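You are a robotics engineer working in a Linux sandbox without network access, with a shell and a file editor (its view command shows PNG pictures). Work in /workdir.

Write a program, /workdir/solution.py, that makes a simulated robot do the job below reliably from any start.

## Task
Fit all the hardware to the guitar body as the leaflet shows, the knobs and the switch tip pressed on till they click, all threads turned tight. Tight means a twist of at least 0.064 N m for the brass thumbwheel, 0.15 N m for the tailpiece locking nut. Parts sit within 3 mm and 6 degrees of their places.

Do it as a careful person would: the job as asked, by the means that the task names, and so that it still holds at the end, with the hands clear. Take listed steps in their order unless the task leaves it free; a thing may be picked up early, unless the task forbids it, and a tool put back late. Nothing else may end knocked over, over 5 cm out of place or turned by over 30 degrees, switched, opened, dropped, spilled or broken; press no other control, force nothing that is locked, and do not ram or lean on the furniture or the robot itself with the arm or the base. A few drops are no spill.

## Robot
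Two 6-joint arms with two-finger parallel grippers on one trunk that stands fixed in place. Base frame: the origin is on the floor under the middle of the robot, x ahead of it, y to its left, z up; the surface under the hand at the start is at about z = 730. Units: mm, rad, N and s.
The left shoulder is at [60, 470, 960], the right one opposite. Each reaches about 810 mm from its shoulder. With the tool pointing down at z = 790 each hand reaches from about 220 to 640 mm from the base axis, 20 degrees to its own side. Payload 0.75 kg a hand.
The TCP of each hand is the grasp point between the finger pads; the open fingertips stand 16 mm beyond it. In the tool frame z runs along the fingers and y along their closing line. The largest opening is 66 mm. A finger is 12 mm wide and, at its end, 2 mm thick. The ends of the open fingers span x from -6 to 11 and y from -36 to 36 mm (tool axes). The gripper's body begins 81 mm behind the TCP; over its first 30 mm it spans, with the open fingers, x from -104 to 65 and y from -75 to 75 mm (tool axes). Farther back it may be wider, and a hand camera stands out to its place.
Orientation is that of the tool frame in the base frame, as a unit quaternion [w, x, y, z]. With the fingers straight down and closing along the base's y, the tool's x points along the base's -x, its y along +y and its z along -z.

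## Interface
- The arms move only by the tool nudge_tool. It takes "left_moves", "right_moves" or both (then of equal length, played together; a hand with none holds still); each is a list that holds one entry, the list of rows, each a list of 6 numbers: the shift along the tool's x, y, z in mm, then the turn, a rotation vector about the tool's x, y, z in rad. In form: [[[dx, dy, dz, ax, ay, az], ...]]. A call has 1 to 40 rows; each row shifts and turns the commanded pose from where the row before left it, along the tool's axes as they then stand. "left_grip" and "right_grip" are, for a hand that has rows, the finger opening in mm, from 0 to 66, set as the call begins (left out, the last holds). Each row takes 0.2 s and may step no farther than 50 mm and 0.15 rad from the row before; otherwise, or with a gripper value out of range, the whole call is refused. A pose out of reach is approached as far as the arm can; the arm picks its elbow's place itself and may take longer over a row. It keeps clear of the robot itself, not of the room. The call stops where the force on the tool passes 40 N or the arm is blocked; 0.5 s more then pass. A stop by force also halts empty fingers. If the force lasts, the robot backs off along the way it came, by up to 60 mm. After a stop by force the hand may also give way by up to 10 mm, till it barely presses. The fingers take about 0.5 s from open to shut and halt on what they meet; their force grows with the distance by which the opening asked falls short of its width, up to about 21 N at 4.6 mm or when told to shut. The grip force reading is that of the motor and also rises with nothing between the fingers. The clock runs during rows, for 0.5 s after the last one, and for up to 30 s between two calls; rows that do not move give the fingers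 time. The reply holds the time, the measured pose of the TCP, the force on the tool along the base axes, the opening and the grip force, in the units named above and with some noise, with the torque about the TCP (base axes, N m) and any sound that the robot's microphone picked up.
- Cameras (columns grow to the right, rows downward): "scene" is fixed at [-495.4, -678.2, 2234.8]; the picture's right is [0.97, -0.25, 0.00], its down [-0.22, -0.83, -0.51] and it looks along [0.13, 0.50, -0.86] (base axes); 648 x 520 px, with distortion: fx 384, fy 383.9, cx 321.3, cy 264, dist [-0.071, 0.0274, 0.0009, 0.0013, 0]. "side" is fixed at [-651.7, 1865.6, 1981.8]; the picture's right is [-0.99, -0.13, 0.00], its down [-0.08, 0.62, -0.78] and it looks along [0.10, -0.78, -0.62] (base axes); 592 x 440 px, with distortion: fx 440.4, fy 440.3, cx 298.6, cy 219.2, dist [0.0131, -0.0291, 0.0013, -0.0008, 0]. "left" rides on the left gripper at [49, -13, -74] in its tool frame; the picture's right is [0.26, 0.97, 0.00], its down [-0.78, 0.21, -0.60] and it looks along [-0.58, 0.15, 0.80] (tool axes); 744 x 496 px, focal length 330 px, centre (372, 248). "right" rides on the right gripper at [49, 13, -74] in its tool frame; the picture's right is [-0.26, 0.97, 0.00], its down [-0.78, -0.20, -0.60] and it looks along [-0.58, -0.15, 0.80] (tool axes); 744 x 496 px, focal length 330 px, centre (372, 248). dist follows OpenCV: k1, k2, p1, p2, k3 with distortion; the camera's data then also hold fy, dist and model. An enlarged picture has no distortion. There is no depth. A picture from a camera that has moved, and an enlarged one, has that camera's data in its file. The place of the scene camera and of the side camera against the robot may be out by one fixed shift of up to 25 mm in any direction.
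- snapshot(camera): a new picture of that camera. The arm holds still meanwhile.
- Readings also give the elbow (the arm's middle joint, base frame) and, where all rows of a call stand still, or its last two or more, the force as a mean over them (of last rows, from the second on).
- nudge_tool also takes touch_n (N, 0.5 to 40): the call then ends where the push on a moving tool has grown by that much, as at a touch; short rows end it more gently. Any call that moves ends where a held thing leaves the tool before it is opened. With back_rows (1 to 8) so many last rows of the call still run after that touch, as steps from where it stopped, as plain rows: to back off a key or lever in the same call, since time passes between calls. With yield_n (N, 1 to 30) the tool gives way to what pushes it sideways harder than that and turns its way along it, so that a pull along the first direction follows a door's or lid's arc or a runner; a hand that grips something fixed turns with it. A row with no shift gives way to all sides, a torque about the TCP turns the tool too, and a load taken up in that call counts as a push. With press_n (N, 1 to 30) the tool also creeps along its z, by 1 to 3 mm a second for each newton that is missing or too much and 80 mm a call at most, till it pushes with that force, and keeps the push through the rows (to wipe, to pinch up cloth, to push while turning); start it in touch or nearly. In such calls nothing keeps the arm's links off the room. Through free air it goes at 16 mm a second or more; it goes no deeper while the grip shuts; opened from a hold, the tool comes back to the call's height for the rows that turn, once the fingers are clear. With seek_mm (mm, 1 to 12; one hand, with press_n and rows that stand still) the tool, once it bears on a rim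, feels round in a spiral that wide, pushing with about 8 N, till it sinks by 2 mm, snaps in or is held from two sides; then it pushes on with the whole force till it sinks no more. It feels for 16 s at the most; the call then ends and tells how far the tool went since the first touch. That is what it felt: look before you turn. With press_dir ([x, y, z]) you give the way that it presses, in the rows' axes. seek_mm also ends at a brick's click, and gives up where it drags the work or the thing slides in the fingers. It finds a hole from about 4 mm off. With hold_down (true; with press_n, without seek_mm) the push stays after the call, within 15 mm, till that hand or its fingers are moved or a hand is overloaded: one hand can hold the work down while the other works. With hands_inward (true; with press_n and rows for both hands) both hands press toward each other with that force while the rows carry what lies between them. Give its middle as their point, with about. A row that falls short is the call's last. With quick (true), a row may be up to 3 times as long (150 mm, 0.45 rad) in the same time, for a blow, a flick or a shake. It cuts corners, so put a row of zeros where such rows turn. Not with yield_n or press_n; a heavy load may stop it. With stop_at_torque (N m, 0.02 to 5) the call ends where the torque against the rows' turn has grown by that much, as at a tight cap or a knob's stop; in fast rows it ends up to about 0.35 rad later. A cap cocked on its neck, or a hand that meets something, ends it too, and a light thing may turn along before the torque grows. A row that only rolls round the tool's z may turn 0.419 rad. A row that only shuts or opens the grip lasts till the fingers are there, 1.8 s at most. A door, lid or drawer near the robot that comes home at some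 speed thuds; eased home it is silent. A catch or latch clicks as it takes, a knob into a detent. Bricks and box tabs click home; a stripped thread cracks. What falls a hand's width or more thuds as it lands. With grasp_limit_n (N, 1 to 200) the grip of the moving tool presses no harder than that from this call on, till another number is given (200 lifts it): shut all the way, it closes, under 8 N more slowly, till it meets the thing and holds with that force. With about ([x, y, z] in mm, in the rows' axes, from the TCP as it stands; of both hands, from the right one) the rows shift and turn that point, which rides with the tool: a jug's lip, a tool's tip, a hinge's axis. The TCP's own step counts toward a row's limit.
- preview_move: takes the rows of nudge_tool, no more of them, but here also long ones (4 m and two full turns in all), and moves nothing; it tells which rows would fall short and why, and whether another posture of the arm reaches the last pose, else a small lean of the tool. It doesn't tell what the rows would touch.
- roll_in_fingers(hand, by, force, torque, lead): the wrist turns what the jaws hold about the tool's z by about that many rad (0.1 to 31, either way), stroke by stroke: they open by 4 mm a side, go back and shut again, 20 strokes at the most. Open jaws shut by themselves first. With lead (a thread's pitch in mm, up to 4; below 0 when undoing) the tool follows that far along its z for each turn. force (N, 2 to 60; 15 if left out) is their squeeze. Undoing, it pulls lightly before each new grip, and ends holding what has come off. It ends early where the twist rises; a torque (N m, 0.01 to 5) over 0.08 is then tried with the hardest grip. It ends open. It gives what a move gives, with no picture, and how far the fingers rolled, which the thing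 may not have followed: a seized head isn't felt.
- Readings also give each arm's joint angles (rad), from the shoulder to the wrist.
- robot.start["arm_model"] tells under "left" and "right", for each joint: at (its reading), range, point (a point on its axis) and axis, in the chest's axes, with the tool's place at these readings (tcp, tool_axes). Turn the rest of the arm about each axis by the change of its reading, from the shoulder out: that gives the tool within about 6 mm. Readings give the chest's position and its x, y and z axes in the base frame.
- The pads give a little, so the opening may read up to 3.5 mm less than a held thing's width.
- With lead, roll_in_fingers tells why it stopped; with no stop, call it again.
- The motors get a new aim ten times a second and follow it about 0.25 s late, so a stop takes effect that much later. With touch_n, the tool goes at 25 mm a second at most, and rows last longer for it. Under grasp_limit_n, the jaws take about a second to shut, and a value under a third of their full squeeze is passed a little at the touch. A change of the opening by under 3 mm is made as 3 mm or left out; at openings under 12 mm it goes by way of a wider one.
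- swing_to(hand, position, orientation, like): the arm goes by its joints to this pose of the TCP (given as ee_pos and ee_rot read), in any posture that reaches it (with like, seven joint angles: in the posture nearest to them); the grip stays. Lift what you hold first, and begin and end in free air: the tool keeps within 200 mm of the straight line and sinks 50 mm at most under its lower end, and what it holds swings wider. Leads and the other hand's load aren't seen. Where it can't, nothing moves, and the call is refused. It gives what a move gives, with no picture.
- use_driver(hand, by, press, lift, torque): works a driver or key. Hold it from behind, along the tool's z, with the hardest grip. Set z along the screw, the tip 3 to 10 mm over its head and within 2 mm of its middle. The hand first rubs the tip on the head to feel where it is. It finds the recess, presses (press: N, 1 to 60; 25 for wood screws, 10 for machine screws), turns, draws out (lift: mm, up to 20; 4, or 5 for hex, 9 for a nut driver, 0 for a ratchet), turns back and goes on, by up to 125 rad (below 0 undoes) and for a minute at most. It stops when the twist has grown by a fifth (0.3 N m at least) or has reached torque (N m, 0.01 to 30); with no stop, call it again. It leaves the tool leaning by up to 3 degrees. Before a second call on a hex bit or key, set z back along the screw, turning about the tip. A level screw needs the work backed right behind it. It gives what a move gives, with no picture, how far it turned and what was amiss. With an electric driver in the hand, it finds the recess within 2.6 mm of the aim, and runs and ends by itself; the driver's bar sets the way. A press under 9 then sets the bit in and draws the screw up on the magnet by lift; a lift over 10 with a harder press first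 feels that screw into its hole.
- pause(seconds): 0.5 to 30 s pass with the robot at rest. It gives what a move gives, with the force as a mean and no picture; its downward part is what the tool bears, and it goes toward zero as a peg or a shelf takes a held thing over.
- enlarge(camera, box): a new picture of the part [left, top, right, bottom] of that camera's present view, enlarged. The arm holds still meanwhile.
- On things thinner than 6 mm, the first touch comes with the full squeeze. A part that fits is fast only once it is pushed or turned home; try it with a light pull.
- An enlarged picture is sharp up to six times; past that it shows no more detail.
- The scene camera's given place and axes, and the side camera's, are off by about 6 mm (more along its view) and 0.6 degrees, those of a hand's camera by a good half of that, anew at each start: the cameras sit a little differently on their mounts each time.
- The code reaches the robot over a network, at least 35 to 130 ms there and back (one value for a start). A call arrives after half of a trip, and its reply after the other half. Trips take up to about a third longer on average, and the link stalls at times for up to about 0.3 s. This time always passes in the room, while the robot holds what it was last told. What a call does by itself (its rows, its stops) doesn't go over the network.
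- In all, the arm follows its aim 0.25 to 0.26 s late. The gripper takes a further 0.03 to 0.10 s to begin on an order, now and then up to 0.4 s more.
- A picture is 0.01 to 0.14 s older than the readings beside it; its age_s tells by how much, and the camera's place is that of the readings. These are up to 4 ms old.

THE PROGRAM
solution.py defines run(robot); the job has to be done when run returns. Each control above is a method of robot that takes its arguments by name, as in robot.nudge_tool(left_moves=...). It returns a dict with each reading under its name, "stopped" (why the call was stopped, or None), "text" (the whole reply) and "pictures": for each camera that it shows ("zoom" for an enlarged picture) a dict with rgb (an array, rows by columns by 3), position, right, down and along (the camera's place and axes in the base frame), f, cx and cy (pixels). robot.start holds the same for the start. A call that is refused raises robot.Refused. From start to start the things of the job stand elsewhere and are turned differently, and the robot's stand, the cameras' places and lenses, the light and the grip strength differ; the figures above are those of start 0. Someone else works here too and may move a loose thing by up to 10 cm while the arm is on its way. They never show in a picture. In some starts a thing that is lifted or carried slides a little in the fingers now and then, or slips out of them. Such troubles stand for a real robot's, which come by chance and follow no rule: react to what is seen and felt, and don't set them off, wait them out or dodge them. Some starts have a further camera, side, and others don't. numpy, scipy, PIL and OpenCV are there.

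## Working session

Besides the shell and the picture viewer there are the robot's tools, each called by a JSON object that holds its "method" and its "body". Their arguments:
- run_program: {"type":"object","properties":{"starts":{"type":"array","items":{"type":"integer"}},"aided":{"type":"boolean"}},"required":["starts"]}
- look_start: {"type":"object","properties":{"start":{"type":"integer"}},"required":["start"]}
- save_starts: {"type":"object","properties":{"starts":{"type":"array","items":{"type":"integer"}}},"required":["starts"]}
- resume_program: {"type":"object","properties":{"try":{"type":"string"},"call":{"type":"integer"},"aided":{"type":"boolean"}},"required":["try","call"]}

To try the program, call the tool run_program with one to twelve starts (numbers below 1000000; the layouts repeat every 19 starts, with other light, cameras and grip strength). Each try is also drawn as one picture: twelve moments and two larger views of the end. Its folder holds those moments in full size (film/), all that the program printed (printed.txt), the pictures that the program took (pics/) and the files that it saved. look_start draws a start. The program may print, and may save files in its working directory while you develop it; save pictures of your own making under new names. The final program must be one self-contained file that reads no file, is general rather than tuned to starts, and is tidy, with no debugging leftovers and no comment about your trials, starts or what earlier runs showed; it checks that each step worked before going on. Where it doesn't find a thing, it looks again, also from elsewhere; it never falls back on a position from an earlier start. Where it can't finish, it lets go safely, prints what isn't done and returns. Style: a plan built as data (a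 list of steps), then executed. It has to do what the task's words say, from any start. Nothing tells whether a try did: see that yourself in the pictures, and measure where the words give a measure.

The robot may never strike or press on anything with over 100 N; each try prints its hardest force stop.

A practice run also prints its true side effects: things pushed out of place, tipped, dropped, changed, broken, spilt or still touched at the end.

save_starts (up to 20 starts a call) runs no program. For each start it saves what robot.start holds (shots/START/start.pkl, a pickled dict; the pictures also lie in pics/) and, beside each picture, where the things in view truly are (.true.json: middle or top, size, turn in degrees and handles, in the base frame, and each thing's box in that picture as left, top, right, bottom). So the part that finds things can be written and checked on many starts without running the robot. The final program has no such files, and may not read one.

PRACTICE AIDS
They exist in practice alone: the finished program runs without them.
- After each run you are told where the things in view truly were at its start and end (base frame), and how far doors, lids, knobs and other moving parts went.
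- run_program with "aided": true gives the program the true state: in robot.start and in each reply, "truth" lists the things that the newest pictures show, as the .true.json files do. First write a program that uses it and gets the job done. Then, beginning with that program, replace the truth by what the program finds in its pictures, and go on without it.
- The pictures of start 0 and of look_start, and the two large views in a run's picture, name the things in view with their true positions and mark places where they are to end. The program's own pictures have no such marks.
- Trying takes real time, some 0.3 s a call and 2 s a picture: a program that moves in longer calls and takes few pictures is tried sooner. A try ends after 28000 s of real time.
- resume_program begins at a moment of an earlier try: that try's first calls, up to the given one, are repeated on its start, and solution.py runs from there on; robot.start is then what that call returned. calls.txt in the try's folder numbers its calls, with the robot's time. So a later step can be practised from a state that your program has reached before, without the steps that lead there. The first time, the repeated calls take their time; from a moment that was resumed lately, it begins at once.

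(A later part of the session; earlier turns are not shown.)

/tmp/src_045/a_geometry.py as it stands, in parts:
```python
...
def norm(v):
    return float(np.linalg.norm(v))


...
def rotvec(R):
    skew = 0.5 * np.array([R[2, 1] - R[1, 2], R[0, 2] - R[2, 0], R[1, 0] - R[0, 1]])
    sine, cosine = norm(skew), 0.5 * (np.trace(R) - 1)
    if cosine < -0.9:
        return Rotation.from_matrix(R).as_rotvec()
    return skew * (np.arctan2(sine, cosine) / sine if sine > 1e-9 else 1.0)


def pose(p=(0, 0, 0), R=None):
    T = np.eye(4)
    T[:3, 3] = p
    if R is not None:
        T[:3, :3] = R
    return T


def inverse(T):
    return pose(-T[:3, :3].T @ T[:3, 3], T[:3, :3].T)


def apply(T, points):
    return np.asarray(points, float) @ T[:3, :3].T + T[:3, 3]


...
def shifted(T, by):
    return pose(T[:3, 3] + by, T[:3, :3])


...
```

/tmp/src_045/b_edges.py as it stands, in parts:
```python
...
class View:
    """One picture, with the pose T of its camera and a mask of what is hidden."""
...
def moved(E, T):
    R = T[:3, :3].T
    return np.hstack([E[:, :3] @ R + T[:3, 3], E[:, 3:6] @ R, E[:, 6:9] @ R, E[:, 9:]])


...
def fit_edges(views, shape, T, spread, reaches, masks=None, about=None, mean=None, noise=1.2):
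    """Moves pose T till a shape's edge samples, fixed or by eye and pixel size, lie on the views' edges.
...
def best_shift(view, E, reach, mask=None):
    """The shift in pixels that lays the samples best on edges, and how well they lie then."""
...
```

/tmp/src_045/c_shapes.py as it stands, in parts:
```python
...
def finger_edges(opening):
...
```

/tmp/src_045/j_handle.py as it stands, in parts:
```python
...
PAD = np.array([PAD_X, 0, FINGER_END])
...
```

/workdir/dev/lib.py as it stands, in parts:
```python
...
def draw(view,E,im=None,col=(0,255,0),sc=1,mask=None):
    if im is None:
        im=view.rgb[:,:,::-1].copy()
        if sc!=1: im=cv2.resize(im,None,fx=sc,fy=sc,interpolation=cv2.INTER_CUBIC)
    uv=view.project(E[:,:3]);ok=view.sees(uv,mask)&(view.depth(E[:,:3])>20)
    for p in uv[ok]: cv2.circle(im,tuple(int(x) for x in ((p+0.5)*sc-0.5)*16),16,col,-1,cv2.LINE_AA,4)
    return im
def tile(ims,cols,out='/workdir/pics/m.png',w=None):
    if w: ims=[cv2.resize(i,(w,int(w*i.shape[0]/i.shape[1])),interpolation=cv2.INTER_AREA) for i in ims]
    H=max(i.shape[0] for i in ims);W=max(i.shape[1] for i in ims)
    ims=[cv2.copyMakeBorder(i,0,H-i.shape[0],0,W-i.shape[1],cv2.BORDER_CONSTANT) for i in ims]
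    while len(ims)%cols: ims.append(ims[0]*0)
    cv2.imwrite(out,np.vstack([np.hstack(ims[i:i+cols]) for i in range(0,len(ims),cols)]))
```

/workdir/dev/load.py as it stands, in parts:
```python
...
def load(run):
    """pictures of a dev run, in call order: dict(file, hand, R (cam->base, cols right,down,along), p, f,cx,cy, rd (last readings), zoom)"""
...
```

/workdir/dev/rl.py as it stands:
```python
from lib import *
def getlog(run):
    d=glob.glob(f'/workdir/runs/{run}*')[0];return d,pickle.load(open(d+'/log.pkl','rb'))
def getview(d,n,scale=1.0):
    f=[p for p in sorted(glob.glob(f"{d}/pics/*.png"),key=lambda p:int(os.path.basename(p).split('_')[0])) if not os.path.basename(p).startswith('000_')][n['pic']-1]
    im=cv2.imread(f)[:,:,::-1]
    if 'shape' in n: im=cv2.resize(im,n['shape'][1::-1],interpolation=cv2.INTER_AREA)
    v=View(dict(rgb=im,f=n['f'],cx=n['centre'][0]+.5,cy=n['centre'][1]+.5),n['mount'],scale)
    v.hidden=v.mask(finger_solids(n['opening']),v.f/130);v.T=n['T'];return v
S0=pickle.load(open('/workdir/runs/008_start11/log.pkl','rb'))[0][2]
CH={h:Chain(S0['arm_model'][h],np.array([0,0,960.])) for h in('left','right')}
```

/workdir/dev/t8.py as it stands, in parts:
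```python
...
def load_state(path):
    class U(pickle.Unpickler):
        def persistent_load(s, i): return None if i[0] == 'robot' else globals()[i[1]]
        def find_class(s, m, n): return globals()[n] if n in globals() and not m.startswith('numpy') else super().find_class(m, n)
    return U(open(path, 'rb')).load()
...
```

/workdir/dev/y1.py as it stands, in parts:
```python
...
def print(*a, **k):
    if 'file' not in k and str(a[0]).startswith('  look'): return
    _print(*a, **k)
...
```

```bash
cd /workdir; cat src/b_edges.py | sed -n 1,200p; grep -n -A42 "^def finger_corners\|^FINGER_END" src/c_shapes.py | head -70
```

```text
# ----------------------------------------------------------------------------
# Pictures, and fitting the edges of a known shape to them.
# ----------------------------------------------------------------------------
ANY = np.zeros(3)
LIGHT = np.array([0.58, 0.58, 0.58])
BLUE = np.array([-0.45, -0.25, 0.95])
TEAL = np.array([-1.0, 0.3, 0.5])
WOOD = np.array([0.7, 0.6, -0.4])


class View:
    """One picture, with the pose T of its camera and a mask of what is hidden."""

    def __init__(self, picture, T, scale=1.0):
        rgb = np.ascontiguousarray(picture["rgb"])
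        self.rgb = cv2.resize(rgb, None, fx=scale, fy=scale, interpolation=cv2.INTER_AREA)
        self.image = cv2.GaussianBlur(self.rgb.astype(np.float32), (0, 0), 0.7)
        self.f = picture["f"] * scale
        self.centre = np.array([picture["cx"], picture["cy"]]) * scale - 0.5
        self.T = T
        self.hidden = np.zeros(self.rgb.shape[:2], np.uint8)
        self.located = False        # whether T was borne out by what the picture shows

    def project(self, points):
        c = (np.asarray(points, float) - self.T[:3, 3]) @ self.T[:3, :3]
        return self.f * c[..., :2] / np.maximum(c[..., 2:], 1.0) + self.centre

    def depth(self, points):
        return (np.asarray(points, float) - self.T[:3, 3]) @ self.T[:3, 2]

    def ray(self, uv):
        d = (np.asarray(uv, float) - self.centre) / self.f
        return np.concatenate([d, np.ones_like(d[..., :1])], axis=-1) @ self.T[:3, :3].T

    def sample(self, uv, image=None):
        uv = np.asarray(uv, np.float32)
        return cv2.remap(self.image if image is None else image, uv[..., 0], uv[..., 1],
                         cv2.INTER_LINEAR, borderMode=cv2.BORDER_REPLICATE)

    def sees(self, uv, mask=None, border=3):
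        mask = self.hidden if mask is None else mask
        rows, cols = mask.shape
        u, v = np.round(np.clip(uv, -1e4, 1e4)).astype(int).T
        inside = (u >= border) & (v >= border) & (u < cols - border) & (v < rows - border)
        return inside & (mask[np.clip(v, 0, rows - 1), np.clip(u, 0, cols - 1)] == 0)

    def mask(self, solids, grow=0, base=None):
        """Marks the pixels that convex solids, given by their corners, cover."""
        mask = np.zeros_like(self.hidden) if base is None else base.copy()
        for corners in solids:
            ahead = corners[self.depth(corners) > 5]
            if len(ahead) >= 3:
                hull = cv2.convexHull(np.clip(self.project(ahead), -2e4, 2e4).round().astype(np.int32))
                cv2.fillConvexPoly(mask, hull, 1)
                if grow:
                    cv2.polylines(mask, [hull], True, 1, 2 * int(grow))
        return mask


def edges(points, tangents, sides, colour=ANY, weight=1.0):
    """Edge samples, one a row. `sides` point to where the picture has more of `colour`."""
    points = np.asarray(points, float).reshape(-1, 3)
    columns = [np.broadcast_to(c, points.shape) for c in (points, tangents, sides, colour)]
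    return np.hstack(columns + [np.full((len(points), 1), weight)])


def line(a, b, side, colour=ANY, step=2.0, weight=1.0, count=None):
    a, b = np.array(a, float), np.array(b, float)
    n = count or max(2, int(norm(b - a) / step))
    return edges(a + np.outer((np.arange(n) + 0.5) / n, b - a), unit(b - a), side, colour, weight)


def circle(centre, radius, colour=ANY, count=24, weight=1.0):
    out = heading((np.arange(count) + 0.5) * 2 * np.pi / count)
    return edges(np.array(centre) + radius * out, cross(EZ, out), -out, colour, weight)


def moved(E, T):
    R = T[:3, :3].T
    return np.hstack([E[:, :3] @ R + T[:3, 3], E[:, 3:6] @ R, E[:, 6:9] @ R, E[:, 9:]])


def in_picture(view, E):
    """Where edge samples lie in a view, and their normals there."""
    uv = view.project(E[:, :3])
    along = unit(view.project(E[:, :3] + 0.1 * E[:, 3:6]) - uv)
    normal = np.c_[along[:, 1], -along[:, 0]]
    side = view.project(E[:, :3] + 0.1 * E[:, 6:9]) - uv
    return uv, normal * np.where((side * normal).sum(1) < 0, -1.0, 1.0)[:, None]


def strength(slope, colour):
    """How much a change of colour looks like the expected edge."""
    size = np.linalg.norm(slope, axis=-1)
    signed = (slope * colour).sum(-1)
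    return np.where(colour.any(-1), np.clip(1.5 * signed, 0, size), size)


def find_edges(view, E, reach, mask=None):
    """Searches across each sample. Gives which were seen, the edges' pixels, normals and contrasts,
    and whether each edge runs the way it should."""
    uv, normal = in_picture(view, E)
    index = np.flatnonzero(view.sees(uv, mask) & (view.depth(E[:, :3]) > 20))
    uv, normal = uv[index], normal[index]
    if not len(index):
        return index, uv, normal, np.zeros(0), np.zeros(0, bool)
    half = int(np.ceil(reach)) + 2
    steps = np.arange(-half, half + 1.0)
    across = uv[:, None] + steps[None, :, None] * normal[:, None]
    along = np.c_[-normal[:, 1], normal[:, 0]][:, None]
    profile = sum(view.sample(across + k * along) for k in (-1.5, 0, 1.5)) / 3
    score = strength(profile[:, 2:] - profile[:, :-2], E[index, None, 9:12])
    peak = (score[:, 1:-1] >= score[:, 2:]) & (score[:, 1:-1] > score[:, :-2])
    clear = view.sees(across[:, 2:-2].reshape(-1, 2), mask).reshape(len(index), -1)
    merit = np.sqrt(score[:, 1:-1]) * peak * clear * np.exp(-0.5 * (steps[2:-2] / reach) ** 2)
    best = merit.argmax(1) + 1
    rows = np.arange(len(index))
    a, b, c = score[rows, best - 1], score[rows, best], score[rows, best + 1]
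    offset = steps[best + 1] + np.clip(0.5 * (a - c) / np.minimum(a - 2 * b + c, -1e-6), -0.5, 0.5)
    at = (uv + offset[:, None] * normal)[:, None]
    askew = np.linalg.norm(view.sample(at + 1.5 * along) - view.sample(at - 1.5 * along), axis=-1)[:, 0] / 1.5
    return index, at[:, 0], normal, b * (merit[rows, best - 1] > 0), askew < 0.42 * b


@dataclass
class Fit:
    T: np.ndarray
    support: float      # share of the samples in view that lie on an edge
    worst: float        # the same for the samples that run in the worst direction
    count: int          # samples that lie on an edge
    seen: float         # share of all samples that are in view
    cov: np.ndarray     # of the shift of `about` and the turn


def fit_edges(views, shape, T, spread, reaches, masks=None, about=None, mean=None, noise=1.2):
    """Moves pose T till a shape's edge samples, fixed or by eye and pixel size, lie on the views' edges.

    `spread` is the prior about pose `mean`: six deviations, or an information matrix.
    `reaches` are the search distances in pixels of the rounds, coarse to fine."""
    masks = masks or [None] * len(views)
    mean = T if mean is None else mean
    local = np.zeros(3) if about is None else apply(inverse(T), about)
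    prior = np.diag(np.array(spread, float) ** -2) if np.ndim(spread) == 1 else spread
    for reach in reaches:
        found, full = [], 1
        for view, mask in zip(views, masks):
            eye = apply(inverse(T), view.T[:3, 3])
            E = shape(eye, norm(eye) / view.f) if callable(shape) else shape
            index, target, normal, contrast, aligned = find_edges(view, moved(E, T), reach, mask)
            trust = E[index, 12] * np.clip((contrast - 3) / 12, 0, 1)
            found.append((view, E[index, :3], target, normal, trust, aligned))
            full += len(E)
        for cutoff in (1.6 * reach, reach, max(0.7 * reach, 1.5)):
            centre = apply(T, local)
            information, hits = prior.copy(), []
            pull = prior @ np.r_[apply(mean, local) - centre, rotvec(mean[:3, :3] @ T[:3, :3].T)]
            for view, points, target, normal, trust, aligned in found:
                P = apply(T, points)
                uv = view.project(P)
                error = ((target - uv) * normal).sum(1)
                in_camera = np.c_[normal * view.f, -((uv - view.centre) * normal).sum(1)]
                push = in_camera @ view.T[:3, :3].T / np.maximum(view.depth(P), 1)[:, None]
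                J = np.c_[push, cross(P - centre, push)]
                w = trust * np.clip(1 - (error / cutoff) ** 2, 0, 1) ** 2 / max(noise, 0.6 * reach) ** 2
                information += J.T @ (J * w[:, None])
                pull += J.T @ (w * error)
                hits.append(np.c_[unit(push[:, :2]), np.clip(2 - abs(error) / 0.9, 0, 1) * (trust > 0.2) * aligned])
            step = np.linalg.solve(information, pull)
            T = shifted(turned(T, step[3:], centre), step[:3])
    hits = np.vstack(hits)
    facing = (hits[:, :2] @ heading(np.arange(12) * np.pi / 12)[:, :2].T) ** 4
    return Fit(T, hits[:, 2].sum() / max(len(hits), 1), (hits[:, 2] @ facing / (facing.sum(0) + 0.1)).min(),
               int(hits[:, 2].sum()), len(hits) / full, np.linalg.inv(information))


def best_shift(view, E, reach, mask=None):
    """The shift in pixels that lays the samples best on edges, and how well they lie then."""
    uv, normal = in_picture(view, E)
    keep = view.sees(uv, mask)
    if keep.sum() < 6:
        return np.zeros(2), 0.0
    thin = max(1, int(keep.sum()) // 120)
    uv, normal, E = uv[keep][::thin], normal[keep][::thin], E[keep][::thin]
    stride = max(1.0, reach / 12)
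    ticks = np.arange(-reach, reach + 0.1, stride)
    shifts = np.array(list(product(ticks, ticks)))
    at = uv[None] + shifts[:, None]
    slope = view.sample(at + stride * normal) - view.sample(at - stride * normal)
    score = np.minimum(strength(slope, E[None, :, 9:12]), 30) @ E[:, 12] / (30 * E[:, 12].sum())
    best = int((score * (1 - 0.15 * (shifts ** 2).sum(1) / reach ** 2)).argmax())
    return shifts[best], float(score[best])
```

```bash
cd /workdir; sed -n 135,185p src/c_shapes.py; cd dev; export PYTHONPATH=$PYTHONPATH:.; cat > c9.py <<'E'
from t8 import *
import json
d,L=getlog('046_start2017'); job=load_state(d+'/state2.pkl')
for a in job.arms:
    dd=a.mount@inverse(a.given_mount); print(a.side,'mount',a.mount[:3,3],'given',a.given_mount[:3,3],'shift',a.mount[:3,3]-a.given_mount[:3,3],'rot',np.degrees(rotvec(dd[:3,:3])))
ims=[]
for a in job.arms:
    v=a.open_view; v.hidden[:]=0
    ims.append(draw(v,finger_edges(66),sc=1.3))
a=job.arms[0]
N=[e[1] for e in L if e[0]=='view']
for n in (N[33],N[37]):
    v=getview(d,n); v.T=a.mount; v.hidden[:]=0; print(n['opening']); ims.append(draw(v,finger_edges(n['opening']),sc=1.3))
tile(ims,2,'/tmp/a.png')
E
python3 c9.py
```

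```text
    found.append(circle((*SWITCH, TOP + 1), 16.05, LIGHT, 40))
    for xy, out in product(VOLUME_POTS + TONE_POTS, heading(np.arange(6) * np.pi / 3 + np.pi / 2)):
        middle, along = np.r_[xy, TOP + 2.65] + 5.8 * out, 2.5 * cross(EZ, out)
        found.append(line(middle - along, middle + along, -out, BLUE, count=3))
    return np.vstack(found)


def board_edges():
    x0, x1, y0, y1 = BOARD
    return rim(x1 - x0, y1 - y0, 8, ((x0 + x1) / 2, (y0 + y1) / 2, 0), TEAL, 5.0)


GUITAR_EDGES, BOARD_EDGES = guitar_edges(), board_edges()

# The fingers, in the tool's frame.
PAD_X, FINGER_END = 3.5, 16.0


def finger_edges(opening):
    found = []
    for s in PAIR:
        near = np.array([PAD_X + 4.88, s * (opening / 2 + 1.8), FINGER_END])
        far = np.array([PAD_X - 4.88, s * (opening / 2 - 0.1), FINGER_END])
        up_near, up_far = np.array([0.196, s * 0.443, -1]), np.array([-0.366, s * 0.101, -1])
        found += [line(far + EX, far + 8.8 * EX, (0, -s, 0.3), LIGHT, count=12),
                  line(far + 2 * up_far, far + 50 * up_far, (0, -s, 0), LIGHT, count=30),
                  line(near + 3 * up_near, near + 30 * up_near, (1, 0, 0.3), LIGHT, count=20)]
    return np.vstack(found)


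def finger_solids(opening):
    blade = [(-4.9, 0, 16), (4.9, 0, 16), (-4.9, 1.9, 16), (4.9, 1.9, 16), (15, 5, -35), (15, 24.6, -35),
             (-23.5, 5, -35), (-23.5, 24, -35), (-33.5, 7.5, -62), (17.5, 7.5, -62)]
    root = [(x, y, z) for x, z in ((-32, -62), (-2, -35), (18, -35), (23, -40), (25, -48), (25, -66))
            for y in (4, 28)]
    return [(np.array(solid) + (PAD_X, opening / 2, 0)) * (1, s, 1) for solid in (blade, root) for s in PAIR]


def finger_points(opening):
    """Points on the fingers' skin, for keeping them off things."""
    return np.array([(PAD_X + x, s * (opening / 2 + y), FINGER_END - up)
                     for up in (0, 3, 7, 12, 19, 28, 40, 55) for s in PAIR
                     for x in (-5 - 0.37 * up, 0, 5 + 0.2 * up) for y in (0.1 * up, 2 + 0.44 * up)])


BODY_POINTS = np.array([*product(np.linspace(-104, 65, 9), np.linspace(-75, 75, 7), (-81,)),
                        *product((-104, 65), np.linspace(-75, 75, 7), (-111,)),
                        *product((60,), (-25, 0, 25), (-70,)),
                        *product((-70, 70), (-60, 0, 60), (-160, -220))])


left mount [ 46.8   -8.38 -65.73] given [ 48.49 -12.55 -73.41] shift [-1.69  4.17  7.68] rot [-0.44 -0.02  1.26]
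right mount [ 46.67  14.57 -74.29] given [ 48.33  13.13 -73.95] shift [-1.66  1.45 -0.34] rot [-0.04  0.13  0.36]
35.6
35.6
```

View /tmp/a.png

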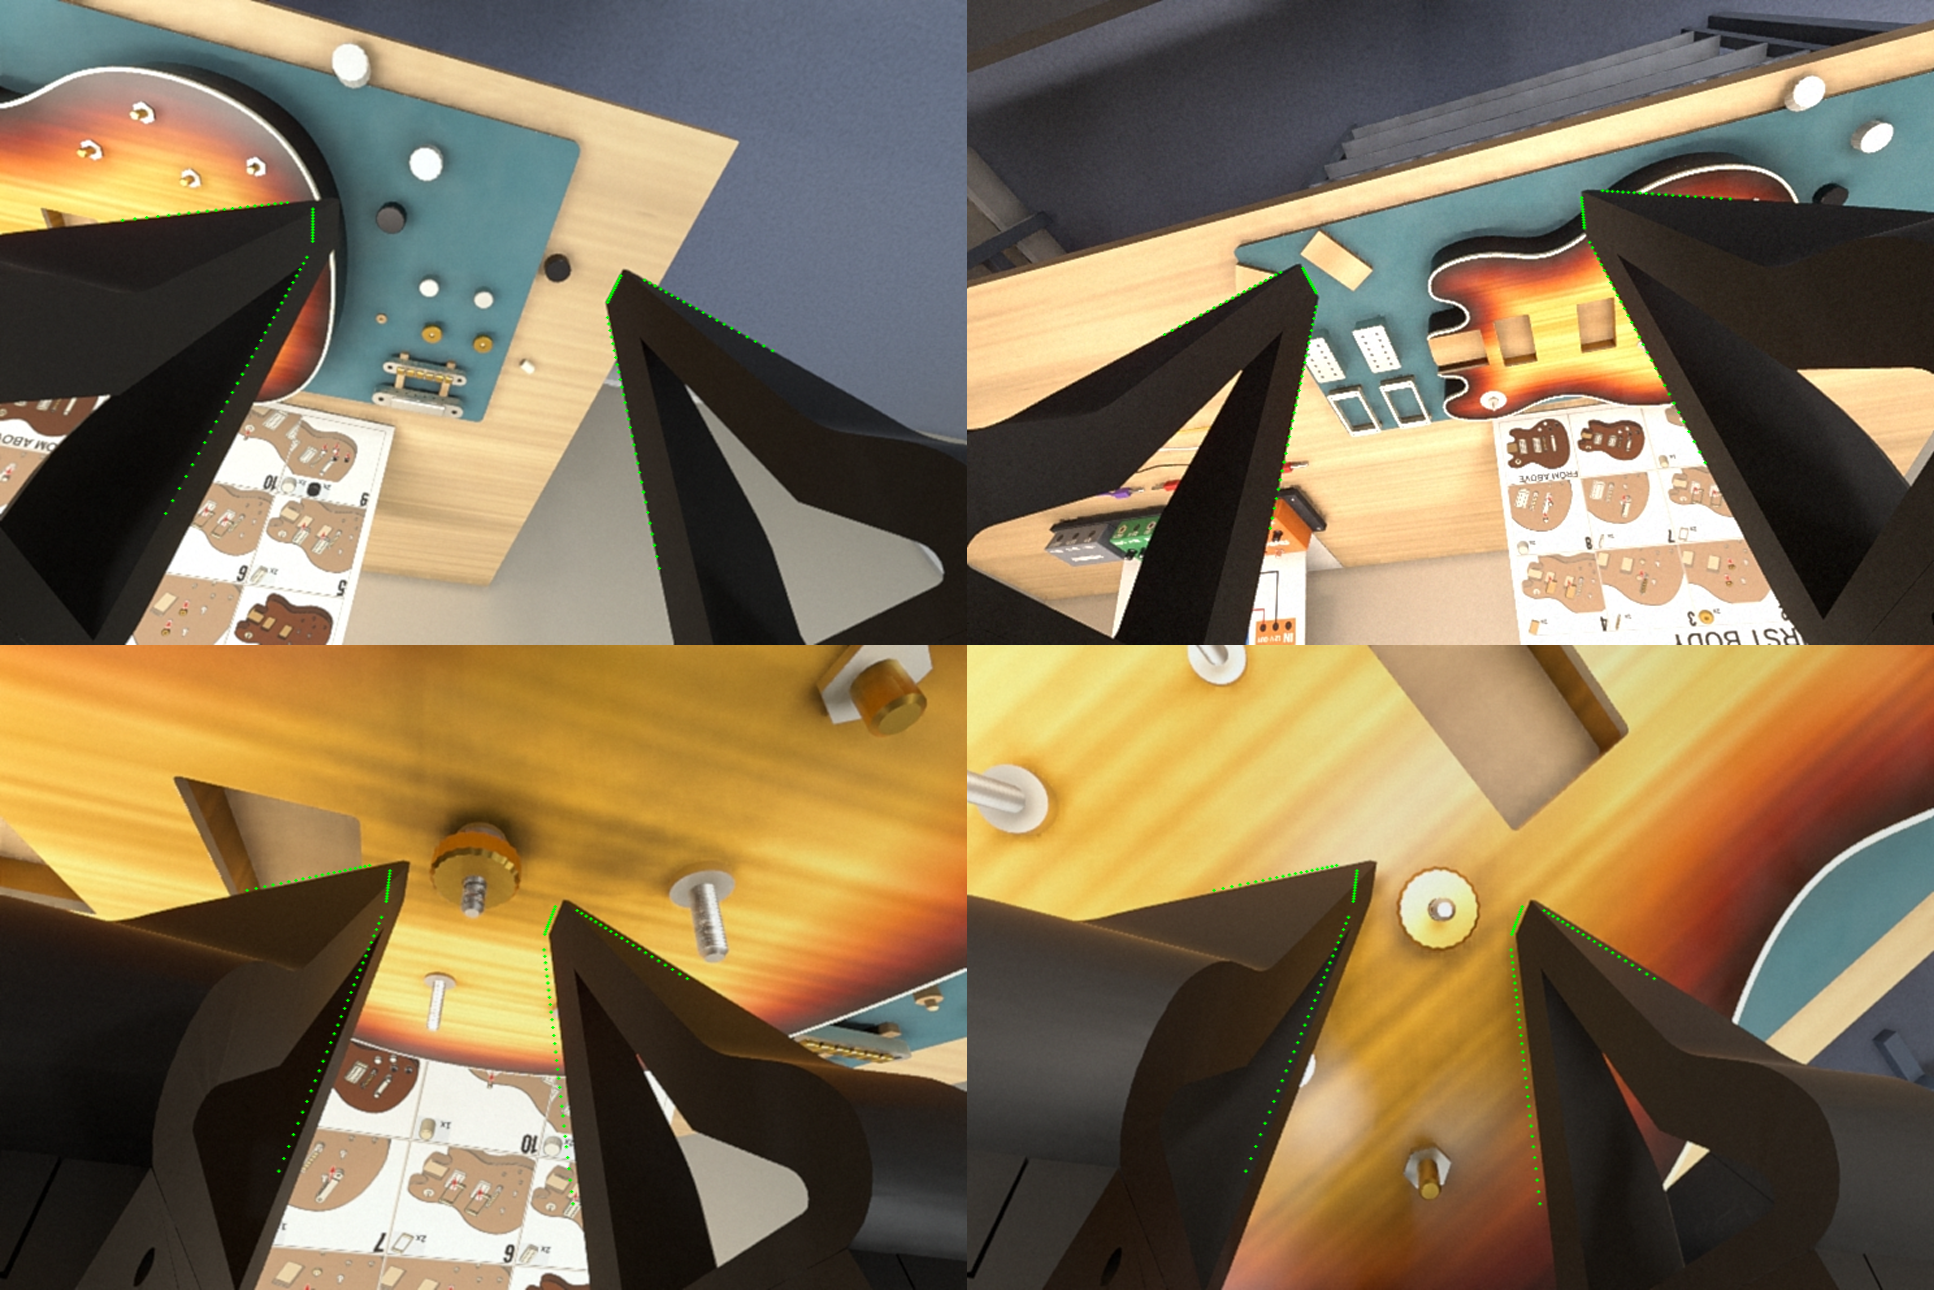

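```bash
cd /workdir; cat src/f_sight.py src/g_travel.py; sed -n 1,83p src/e_bench.py
```

```text
# ----------------------------------------------------------------------------
# Seeing: where a hand is against the guitar, and where a part is.
# ----------------------------------------------------------------------------
def find_guitar(view):
    """Searches a picture from high up for the guitar on its board; gives its pose as seen."""
    least = view.image.min(2)
    red, green, blue = np.moveaxis(view.image / (view.image.mean(2, keepdims=True) + 20), 2, 0)
    cues = np.clip(np.dstack([(least - cv2.morphologyEx(least, cv2.MORPH_OPEN, np.ones((9, 9)))) / 60,
                              ((green + blue) / 2 - red) / 0.2 * (green > 0.8 * blue),
                              (red - blue) / 0.4 - 1]), 0, 1).astype(np.float32)
    cell, half, span, eye = 4.0, np.array([300, 450]), 200, view.T[:3, 3]
    x, y = np.meshgrid(*[np.arange(-h - span, h + span, cell / 2) for h in half], indexing="ij")
    grid = np.dstack([x, y, np.full_like(x, TOP)])
    uv = view.project(grid)
    seen = view.sees(uv.reshape(-1, 2)).reshape(x.shape) & (view.depth(grid) > 20)
    above = cv2.resize(view.sample(uv, cues) * seen[..., None], None, fx=0.5, fy=0.5, interpolation=cv2.INTER_AREA)
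    x0, x1, y0, y1 = BOARD
    body = binding(200)[0][:, :2]
    board = eye[:2] + (np.array([(x0, y0), (x1, y0), (x1, y1), (x0, y1)]) - eye[:2]) * (eye[2] - TOP) / eye[2]
    best = -np.inf, None
    for yaw, scale in product(np.arange(-16, 17, 4) * DEG, (0.9, 0.95, 1.0, 1.05, 1.1)):
        R = about_axis(2, yaw)
        outline, slab = [((p @ R[:2, :2].T * scale + half) / cell)[:, ::-1].round().astype(np.int32)
                         for p in (body, board)]
        white, teal, warm = np.zeros((3, *(2 * half / cell).astype(int)), np.float32)
        cv2.polylines(white, [outline], False, 8)
        cv2.fillPoly(teal, [slab], 0.08)
        cv2.fillPoly(teal, [outline], -0.04)
        cv2.fillPoly(warm, [outline], 0.05)
        ridge = cv2.GaussianBlur(white, (0, 0), 1.8) - cv2.GaussianBlur(white, (0, 0), 5)
        pattern = np.dstack([ridge, teal - 0.04, warm - 0.02])
        _, score, _, (j, i) = cv2.minMaxLoc(cv2.matchTemplate(above, pattern, cv2.TM_CCORR))
        if score > best[0]:
            middle = np.array([i * cell - span, j * cell - span, TOP])
            best = score, pose(eye + (middle - eye) / scale - TOP * EZ, R)
    return best[1]


def align(arm, view, E, mask, guess=np.eye(4)):
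    """Corrects from these edges in a picture where the hand is thought to be. Tells whether they were found.

    Where they aren't as expected, the hand may be farther off, or the guitar may have slid."""
    H, usual = arm.doubt()
    tool, tries = arm.tool, []
    view.T = tool @ arm.mount
    for widen, jolts in [(1, 0), (2.5, 0)] + [(1, 200)] * bool(arm.on_guitar):
        prior = usual + jolts * (H[:, 21:] * JOLT ** 2) @ H[:, 21:].T
        spread = widen * np.sqrt(np.diag(prior))
        reach = 3 * view.f * (spread[:3].max() / max(view.T[2, 3] - TOP, 60) + spread[3:].max())
        rounds = [r for r in (25, 25, 16, 10, 6, 4) if r <= max(reach, 6)] + [3, 2]
        fit = fit_edges([view], E, guess, np.linalg.inv(prior * widen ** 2), rounds, [mask], tool[:3, 3], np.eye(4))
        tries.append((fit, prior, jolts))
        if fit.support > 0.8:
            break
    fit, prior, jolts = max(tries, key=lambda t: t[0].support - 0.15 * (t[2] > 0))
    found = fit.support > 0.55 and fit.count >= 20
    if found:
        arm.jolt(jolts)
        arm.correct(H, prior, inverse(fit.T) @ tool, fit.cov)
    view.fits.append((fit, E, mask, found))  # dev
    return found


def look(arm, bench, search=False):
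    """Takes a picture, and learns from the edges of the guitar and of its board where the hand is."""
    view, on_guitar = arm.view(), arm.on_guitar
    view.fits = []  # dev
    mask = view.mask([apply(arm.tool @ arm.held.T, arm.held.kind.corners)], 6, view.hidden) if arm.held else view.hidden
    guess = find_guitar(view) if search else np.eye(4)
    eye = apply(inverse(guess), view.T[:3, 3])
    guitar, board = (E[bench.in_sight(E[:, :3], eye)] for E in (GUITAR_EDGES, BOARD_EDGES))
    if search:
        view.located = align(arm, view, np.vstack([guitar, board]), mask, guess)
    else:
        sight = eye - guitar[:, :3]
        guitar = guitar[sight[:, 2] > (sight ** 2).sum(1) / 900]
        shown = [view.sees(view.project(E[:, :3]), mask).sum() for E in (guitar, board)]
        for E in (guitar, board) if 2 * shown[0] > shown[1] else (board, guitar):
            arm.on_guitar = E is guitar
            view.located |= align(arm, view, E, mask)
        arm.on_guitar = on_guitar
    view.T = arm.tool @ arm.mount
    return view


def close_up(arm, points):
    """An enlarged picture of the region of these points, given in the tool's frame; 4 pixels to a mm."""
    camera = (points - arm.mount[:3, 3]) @ arm.mount[:3, :3]
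    uv = 330 * camera[:, :2] / np.maximum(camera[:, 2:], 10) + (372, 248)
    whole = np.array([744, 496])
    size = whole * np.clip(((np.ptp(uv, axis=0) + 30) / whole).max(), 0.28, 0.9)
    corner = np.clip((uv.min(0) + uv.max(0) - size) / 2, 0, whole - size)
    return arm.view([int(v) for v in np.r_[corner, corner + size]], 4.0 * camera[:, 2].mean())


# ----------------------------------------------------------------------------
# Getting about, and looking round.
# ----------------------------------------------------------------------------
CRUISE = 88.0       # a hand on its way keeps all of itself and its load above this


def hand_points(arm):
    points = [finger_points(66), finger_points(0), BODY_POINTS]
    return np.vstack(points + ([apply(arm.held.T, arm.held.kind.corners)] if arm.held else []))


def drawn_in(arm, T):
    """Pose T, drawn toward the shoulder if it is out of reach."""
    out = arm.chain.wrist_for(arm.as_read(T))
    return shifted(T, -max(norm(out) - 0.987 * (arm.chain.upper + arm.chain.fore), 0) * unit(out * (1, 1, 0)))


def raised(arm, T):
    return drawn_in(arm, shifted(T, max(CRUISE - apply(T, hand_points(arm))[:, 2].min(), 0) * EZ))


def rise(arm):
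    T = raised(arm, arm.tool)
    if T[2, 3] > arm.tool[2, 3] + 8:
        arm.move(T, 20, learn=0.1)


def travel(arm, T, grip=None):
    """Rises, goes across by the joints, and ends at or above pose T."""
    rise(arm)
    with suppress(Trouble):
        arm.swing(arm.aim)      # rows add up their small errors; this wipes them out
    arm.on_guitar = abs(T[1, 3]) < 190
    T = raised(arm, T)
    turn = arm.joints_for(T) - arm.q
    count = int(1.5 * max(abs(turn).max() / 0.14, norm(gap(arm.tool, T)[:3]) / 45)) + 1
    shares = np.arange(1, count + 1) / count
    path = [arm.q + turn * s * s * (3 - 2 * s) for s in shares]
    lifted = arm.joints_for([raised(arm, arm.tool_at(q)) for q in path])
    arm.follow([high if abs(high - q).max() < 0.6 else q for q, high in zip(path, lifted)], grip, learn=0.1)


def effort(arm, q):
    return abs(q - arm.q) @ np.array([1, 1, 1, 0.5, 0.5, 0.3])


def viewpoints(arm, targets, distance):
    """Poses within reach from which the camera sees a target clear of the fingers, and their cost."""
    ray = arm.mount[:3, :3] @ unit([0, -50, 330])
    azimuth, lean = np.meshgrid(np.arange(16) * np.pi / 8, [-0.6, -0.25, 0, 0.25, 0.5, 0.7])
    axes = pointing(azimuth.ravel(), lean.ravel()) @ rot(turn_onto(ray, EZ))
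    positions = np.reshape(targets, (-1, 1, 3)) - axes @ (distance * ray + arm.mount[:3, 3])
    poses = poses_of(positions, axes).reshape(-1, 4, 4)
    points, sight = carried(poses, hand_points(arm)[::3]), poses[:, :3, :3] @ ray
    poses[:, :3, 3] += sight * (np.maximum(CRUISE - points[..., 2].min(1), 0) / sight[:, 2])[:, None]
    q = arm.joints_for(poses)
    fine = (arm.chain.room(q) > 0.1) & (points[..., 0].max(1) < LEAFLET_X - 30)
    return poses[fine], sight[fine], 0.15 * effort(arm, q[fine])


def unhidden(places, eyes):
    """Whether the guitar leaves the way from places to eyes free."""
    rays = eyes - places
    return height_at(BARE, places + rays * np.maximum(TOP - 1 - places[..., 2:], 0) / rays[..., 2:]) < np.maximum(
        TOP - 1, places[..., 2] + 1)


def covered(arm, poses, places):
    """For each pose of the tool, which places its camera would see well, with the fingers open."""
    eyes = (poses @ arm.mount)[:, None, :3, 3]
    uv = arm.open_view.project((places - eyes) @ poses[:, :3, :3] + arm.mount[:3, 3])
    free = arm.open_view.sees(uv.reshape(-1, 2), border=25).reshape(uv.shape[:2])
    return free & (unit(eyes - places)[..., 2] > 0.75) & unhidden(places, eyes)


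def tour(arm, bench, places, distance=230):
    """Looks at these places from above, and gives the pictures."""
    places, views = np.c_[places, height_at(BARE, places)], []
    while len(places):
        poses, sight, cost = viewpoints(arm, places[::len(places) // 25 + 1], distance)
        seen = covered(arm, poses, places)
        if not seen.any():
            break
        best = int((seen.mean(1) * (1.2 - cost.clip(0, 1) * 0.4 - (1 + sight[:, 2]))).argmax())
        travel(arm, poses[best], grip=66)
        views.append(look(arm, bench))
        places = places[~seen[best]]
    return views


def peer(arm, bench, middle, radius, way):
    """An enlarged picture of a place, looking as nearly as can be in the given direction."""
    for distance in (170, 220, 280):
        poses, sight, cost = viewpoints(arm, middle, distance)
        if len(poses) > 2:
            break
    if not len(poses):
        raise Lost(f"the {arm.side} hand can't look at {middle.round()}")
    hidden = ~unhidden(middle - 4 * EZ, (poses @ arm.mount)[:, :3, 3])
    travel(arm, poses[(cost - 6 * sight @ unit(way) + 3 * hidden).argmin()], grip=66)
    look(arm, bench)
    return close_up(arm, apply(inverse(arm.tool), middle + radius * np.vstack([np.eye(3), -np.eye(3)])))


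def grid(x0, x1, y0, y1, step):
    return np.array(list(product(np.arange(x0, x1 + 0.1, step), np.arange(y0, y1 + 0.1, step))))


def parked(arm):
    return arm.chain.inverse(pose((300, 400 * np.sign(arm.chain.shoulder[1]), 1000), pointing(0, 0)))


def park(arm):
    travel(arm, arm.tool_at(parked(arm)))


def wake(arm, bench):
    """Finds the guitar with this hand's camera, and learns from it what the readings are off by."""
    side = np.sign(arm.chain.shoulder[1])
    for x, y, lean in ((350, 110, 0.05), (400, 60, 0.35), (420, 220, 0.1), (300, 20, 0.3)):
        arm.swing(arm.chain.inverse(pose((x, side * y, 1070), pointing(-0.3 * side, lean))))
        if look(arm, bench, search=True).located:
            break
    else:
        raise Trouble(f"the {arm.side} hand's camera doesn't find the guitar")
    for distance, roll, pitch in ((300, 0.7, 1.2), (250, -0.6, 1.5), (200, 0.3, 0.8), (200, 1.6, 1.2)):
        poses, _, cost = viewpoints(arm, (-30, 50 * side, TOP), distance)
        q = arm.joints_for(poses)
        travel(arm, poses[(abs(q[:, 5] - side * roll) + abs(q[:, 4] - pitch) + cost).argmin()])
        look(arm, bench)
    arm.awake = True


# ----------------------------------------------------------------------------
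# What is known of the bench: the parts' poses, and a height map of everything on it.
# ----------------------------------------------------------------------------
MAP_CORNER, MAP_SIZE = np.array([-340, -660]), (760, 1320)
LEAFLET_X = 222


@dataclass(eq=False)
class Part:
    kind: Kind
    T: np.ndarray               # in the work frame; in the tool's frame while it is held
    colour: str = ""
    fitted: bool = False
    oriented: bool = False      # whether it is known which end has the hole
    merit: float = 0.0          # how well it was recognised
    origin: np.ndarray = None   # its pose where it was last taken up

    @property
    def middle(self):
        return apply(self.T, self.kind.middle)


def paint(heights, points, z):
    corners = np.round((np.asarray(points)[:, :2] - MAP_CORNER)[:, ::-1] * 8).astype(np.int32)
    cv2.fillPoly(heights, [corners], float(z), shift=3)


def height_at(heights, points):
    i, j = np.moveaxis(np.round(points[..., :2] - MAP_CORNER).astype(int), -1, 0)
    return heights[np.clip(i, 0, MAP_SIZE[0] - 1), np.clip(j, 0, MAP_SIZE[1] - 1)]


def widened(heights, by):
    return cv2.dilate(heights, cv2.getStructuringElement(cv2.MORPH_ELLIPSE, (2 * by + 1, 2 * by + 1)))


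def bare_heights():
    heights = np.full(MAP_SIZE, TABLE, np.float32)
    x0, x1, y0, y1 = BOARD
    paint(heights, rounded_box(x1 - x0, y1 - y0, 8)[0] + ((x0 + x1) / 2, (y0 + y1) / 2, 0), 0)
    paint(heights, binding(200)[0], TOP)
    for xy in CAVITIES:
        paint(heights, rounded_box(71, 39, 2)[0] + (*xy, 0), FLOOR)
    paint(heights, NECK_POCKET, FLOOR)
    for x, y, length, width in BARS:
        paint(heights, rounded_box(length, width, 0.1)[0] + (x, y, 0), 7)
    for xy in PEGS:
        paint(heights, circle((*xy, 0), 5), 7)
    pins = [(POSTS, 6, 1.5), (POSTS, 2.5, 20.5), (STUDS, 7, 3), (STUDS, 3, 22),
            (VOLUME_POTS + TONE_POTS, 6, 2.6), (VOLUME_POTS + TONE_POTS, 3, 12),
            ([SWITCH], 16, 1), ([SWITCH], 7, 5), ([SWITCH], 1.8, 17)]
    for places, radius, height in pins:
        for xy in places:
            paint(heights, circle((*xy, 0), radius), TOP + height)
    heights[LEAFLET_X - MAP_CORNER[0]:] = 300
    return heights


BARE = bare_heights()


class Bench:
    def __init__(self):
        self.parts = []

    def heights(self, without=None, loose=True):
        heights = BARE.copy()
        for part in self.parts:
            if part is not without and (loose or part.fitted):
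                own = np.full(MAP_SIZE, TABLE, np.float32)
                corners = apply(part.T, part.kind.corners)
                paint(own, cv2.convexHull(corners[:, :2].astype(np.float32))[:, 0], corners[:, 2].max())
                heights = np.maximum(heights, own)
        return heights

    def in_sight(self, points, eye, without=None):
        """Which points nothing on the bench hides from the eye."""
        rises = np.array([1.5, 3, 4.5, 6, 8, 10, 12.5, 15, 18, 21, 25, 30, 36, 43, 50])
        way = eye - points
        on_way = points[:, None] + way[:, None] * rises[:, None] / np.maximum(way[:, None, 2:], 1)
        return (height_at(self.heights(without), on_way) < on_way[..., 2]).all(1)
```

```bash
cd /workdir/dev; export PYTHONPATH=$PYTHONPATH:.; cat > c10.py <<'E'
from rl import *
import json,time
def pic(f):
    j=json.load(open(f[:-4]+'.json')); return dict(rgb=cv2.imread(f)[:,:,::-1],f=j.get('f',330),cx=j.get('cx',372),cy=j.get('cy',248))
G={'left':pose((49,-13,-74),Rotation.from_matrix(np.array([[.26,.97,0],[-.78,.21,-.6],[-.58,.15,.8]]).T).as_matrix()),'right':pose((49,13,-74),Rotation.from_matrix(np.array([[-.26,.97,0],[-.78,-.2,-.6],[-.58,-.15,.8]]).T).as_matrix())}
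M0=pickle.load(open('M0.pkl','rb')); print(M0)
def cal(p,given):
    view,E,fits=View(p,given),finger_edges(65.9),[]
    for nearer in (0,-4,4,-8,8,-12,12):
        guess=pose(view.T[:3,2]*nearer); shift,_=best_shift(view,moved(E,guess),36)
        guess=shifted(guess,view.T[:3,:3]@np.r_[shift,0]*100/view.f)
        fits.append(fit_edges([view],E,guess,[5]*3+[.004]*3,(10,5,3,2,2),mean=np.eye(4),noise=.5))
    fit=max(fits,key=lambda f:f.support); return inverse(fit.T)@given,fit.support
def comp(ps,how): return dict(ps[0],rgb=how(np.array([p['rgb'] for p in ps]),axis=0).astype(np.uint8))
for d in sorted(glob.glob('/workdir/runs/04[25]_*')+glob.glob('/workdir/runs/035_*')):
    o=os.path.basename(d)
    for h in ('left','right'):
        fs=sorted(glob.glob(f'{d}/pics/*_{h}.png'),key=lambda p:int(os.path.basename(p).split('_')[0]))[:8]; ps=[pic(f) for f in fs]
        g=G[h]
        T,s=cal(comp(ps,np.mean),g); o+=f' | {h[0]} {s:.2f} {norm(T[:3,3]-g[:3,3]):.1f}:'
        for p in (ps[0],comp(ps[:3],np.max),comp(ps[:3],np.mean),comp(ps[:5],np.mean)):
            M,s=cal(p,g); o+=' %.1f(%.2f)'%(norm(apply(inverse(M),PAD)-apply(inverse(T),PAD)),s)
    print(o,flush=True)
E
python3 c10.py
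```

```text
{'left': array([[  0.26,  -0.78,  -0.58,  48.68],
       [  0.97,   0.21,   0.15, -12.93],
       [ -0.  ,  -0.6 ,   0.8 , -73.53],
       [  0.  ,   0.  ,   0.  ,   1.  ]]), 'right': array([[ -0.26,  -0.78,  -0.58,  48.65],
       [  0.97,  -0.21,  -0.15,  12.93],
       [  0.  ,  -0.6 ,   0.8 , -73.77],
       [  0.  ,   0.  ,   0.  ,   1.  ]])}
035_start1026 | l 1.00 2.2: 0.0(0.99) 0.0(0.98) 0.0(0.99) 0.0(1.00) | r 1.00 2.5: 0.1(0.98) 0.1(0.99) 0.0(0.99) 0.0(1.00)
035_start1027 | l 1.00 4.5: 0.1(0.96) 0.0(0.97) 0.0(0.98) 0.0(1.00) | r 1.00 4.6: 0.0(0.95) 0.0(1.00) 0.0(1.00) 0.0(1.00)
035_start1029 | l 1.00 3.0: 0.0(0.97) 0.0(1.00) 0.0(1.00) 0.0(1.00) | r 1.00 2.4: 0.1(0.88) 0.0(0.98) 0.0(0.99) 0.0(1.00)
035_start1030 | l 1.00 4.7: 0.0(0.98) 0.0(1.00) 0.0(1.00) 0.0(1.00) | r 1.00 5.5: 0.0(0.98) 0.0(1.00) 0.0(1.00) 0.0(1.00)
035_start1031 | l 1.00 3.0: 0.0(0.98) 0.0(1.00) 0.0(1.00) 0.0(1.00) | r 1.00 4.4: 0.0(0.94) 0.1(1.00) 0.0(1.00) 0.0(1.00)
035_start1034 | l 1.00 1.5: 0.0(0.96) 0.1(1.00) 0.0(1.00) 0.0(1.00) | r 1.00 3.7: 0.0(1.00) 0.0(0.99) 0.0(1.00) 0.0(1.00)
035_start1037 | l 1.00 5.3: 0.0(0.98) 0.0(1.00) 0.0(1.00) 0.0(1.00) | r 1.00 7.8: 0.1(0.96) 0.0(0.99) 0.0(1.00) 0.0(1.00)
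035_start1040 | l 1.00 6.8: 0.0(1.00) 0.0(1.00) 0.0(1.00) 0.0(1.00) | r 1.00 4.2: 0.0(0.97) 0.1(1.00) 0.0(1.00) 0.0(1.00)
035_start1043 | l 1.00 6.4: 0.1(0.95) 0.1(0.95) 0.1(0.96) 0.0(1.00) | r 1.00 3.6: 0.1(0.85) 0.0(1.00) 0.0(1.00) 0.0(1.00)
035_start1044 | l 1.00 5.5: 0.0(0.98) 0.0(0.98) 0.0(1.00) 0.0(1.00) | r 1.00 10.6: 0.0(0.90) 0.1(1.00) 0.0(1.00) 0.0(1.00)
042_start1047 | l 1.00 4.5: 0.0(0.99) 0.0(1.00) 0.0(1.00) 0.0(1.00) | r 1.00 3.0: 0.0(0.98) 0.1(1.00) 0.0(1.00) 0.0(1.00)
042_start1050 | l 1.00 5.8: 0.0(1.00) 0.0(1.00) 0.0(1.00) 0.0(1.00) | r 1.00 4.2: 0.0(0.98) 0.0(0.98) 0.0(0.99) 0.0(1.00)
042_start1051 | l 1.00 1.7: 0.1(0.98) 0.0(0.97) 0.0(0.98) 0.0(1.00) | r 1.00 4.3: 0.0(0.91) 0.0(1.00) 0.0(1.00) 0.0(1.00)
042_start1052 | l 1.00 5.3: 0.1(1.00) 0.0(0.98) 0.0(1.00) 0.0(1.00) | r 1.00 3.6: 0.0(1.00) 0.1(1.00) 0.0(1.00) 0.0(1.00)
042_start1054 | l 1.00 6.0: 0.0(0.89) 0.0(0.94) 0.0(0.93) 0.0(0.99) | r 1.00 3.4: 0.1(0.90) 0.0(0.98) 0.0(1.00) 0.0(1.00)
042_start1055 | l 1.00 4.0: 0.0(1.00) 0.0(0.98) 0.0(0.99) 0.0(1.00) | r 1.00 6.6: 0.0(0.95) 0.0(1.00) 0.0(1.00) 0.0(1.00)
042_start1057 | l 1.00 4.1: 0.0(0.98) 0.1(1.00) 0.0(1.00) 0.0(1.00) | r 1.00 4.8: 0.1(0.95) 0.0(0.99) 0.0(1.00) 0.0(1.00)
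042_start1058 | l 1.00 5.2: 0.0(0.99) 0.0(0.99) 0.0(0.98) 0.0(1.00) | r 1.00 4.5: 0.1(0.86) 0.0(1.00) 0.0(0.99) 0.0(1.00)
042_start1059 | l 1.00 4.7: 0.2(0.95) 0.1(0.98) 0.1(0.98) 0.0(1.00) | r 1.00 2.3: 0.1(0.94) 0.0(1.00) 0.0(1.00) 0.0(1.00)
042_start1060 | l 1.00 9.3: 0.0(0.99) 0.0(1.00) 0.0(1.00) 0.0(1.00) | r 1.00 10.3: 0.0(0.94) 0.0(1.00) 0.0(1.00) 0.0(1.00)
042_start1061 | l 1.00 3.5: 0.2(0.87) 0.0(0.99) 0.0(0.99) 0.0(1.00) | r 1.00 4.6: 0.1(0.95) 0.1(0.98) 0.0(1.00) 0.0(1.00)
042_start1062 | l 1.00 3.4: 0.0(0.98) 0.0(0.98) 0.0(0.97) 0.0(1.00) | r 1.00 3.8: 0.0(0.84) 0.0(0.99) 0.0(0.98) 0.0(1.00)
045_start2014 | l 1.00 2.6: 0.1(0.94) 0.0(1.00) 0.0(1.00) 0.0(1.00) | r 1.00 3.8: 0.0(0.92) 0.1(0.99) 0.0(1.00) 0.0(1.00)
045_start2015 | l 1.00 0.9: 0.1(1.00) 0.0(1.00) 0.0(1.00) 0.0(1.00) | r 1.00 4.0: 0.0(0.98) 0.0(0.99) 0.0(0.99) 0.0(1.00)
045_start2016 | l 1.00 7.5: 0.0(0.99) 0.0(1.00) 0.0(1.00) 0.0(1.00) | r 1.00 3.5: 0.0(0.98) 0.1(1.00) 0.0(1.00) 0.0(1.00)
045_start2017 | l 1.00 1.4: 0.2(0.88) 0.0(0.96) 0.0(0.96) 0.0(1.00) | r 1.00 2.7: 0.1(0.86) 0.0(1.00) 0.1(0.99) 0.0(1.00)
045_start2018 | l 1.00 2.9: 0.1(0.98) 0.0(0.97) 0.0(0.98) 0.0(1.00) | r 1.00 1.3: 0.0(0.94) 0.0(0.99) 0.0(1.00) 0.0(1.00)
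045_start2019 | l 1.00 2.7: 0.0(0.99) 0.1(1.00) 0.0(1.00) 0.0(1.00) | r 1.00 8.0: 0.0(0.97) 0.0(0.99) 0.0(0.99) 0.0(1.00)
045_start2020 | l 1.00 3.1: 0.0(0.98) 0.1(1.00) 0.0(1.00) 0.0(1.00) | r 1.00 4.1: 0.0(0.94) 0.1(0.99) 0.0(0.99) 0.0(1.00)
045_start2022 | l 1.00 5.3: 0.0(0.99) 0.0(1.00) 0.0(1.00) 0.0(1.00) | r 1.00 3.3: 0.1(0.86) 0.0(0.97) 0.0(0.98) 0.0(1.00)
045_start2025 | l 1.00 3.0: 0.0(0.99) 0.1(1.00) 0.0(1.00) 0.0(1.00) | r 1.00 4.8: 0.1(0.97) 0.1(0.98) 0.0(1.00) 0.0(1.00)
045_start2028 | l 1.00 5.1: 0.1(1.00) 0.0(1.00) 0.0(1.00) 0.0(1.00) | r 1.00 0.8: 0.0(0.96) 0.0(1.00) 0.0(1.00) 0.0(1.00)
045_start2031 | l 1.00 3.1: 0.0(0.96) 0.0(0.96) 0.0(0.97) 0.0(1.00) | r 1.00 1.8: 0.1(0.88) 0.0(0.97) 0.1(0.99) 0.0(1.00)
045_start2032 | l 1.00 1.1: 0.1(0.97) 0.0(0.99) 0.0(1.00) 0.0(1.00) | r 1.00 5.2: 0.0(0.98) 0.0(0.99) 0.0(1.00) 0.0(1.00)
```

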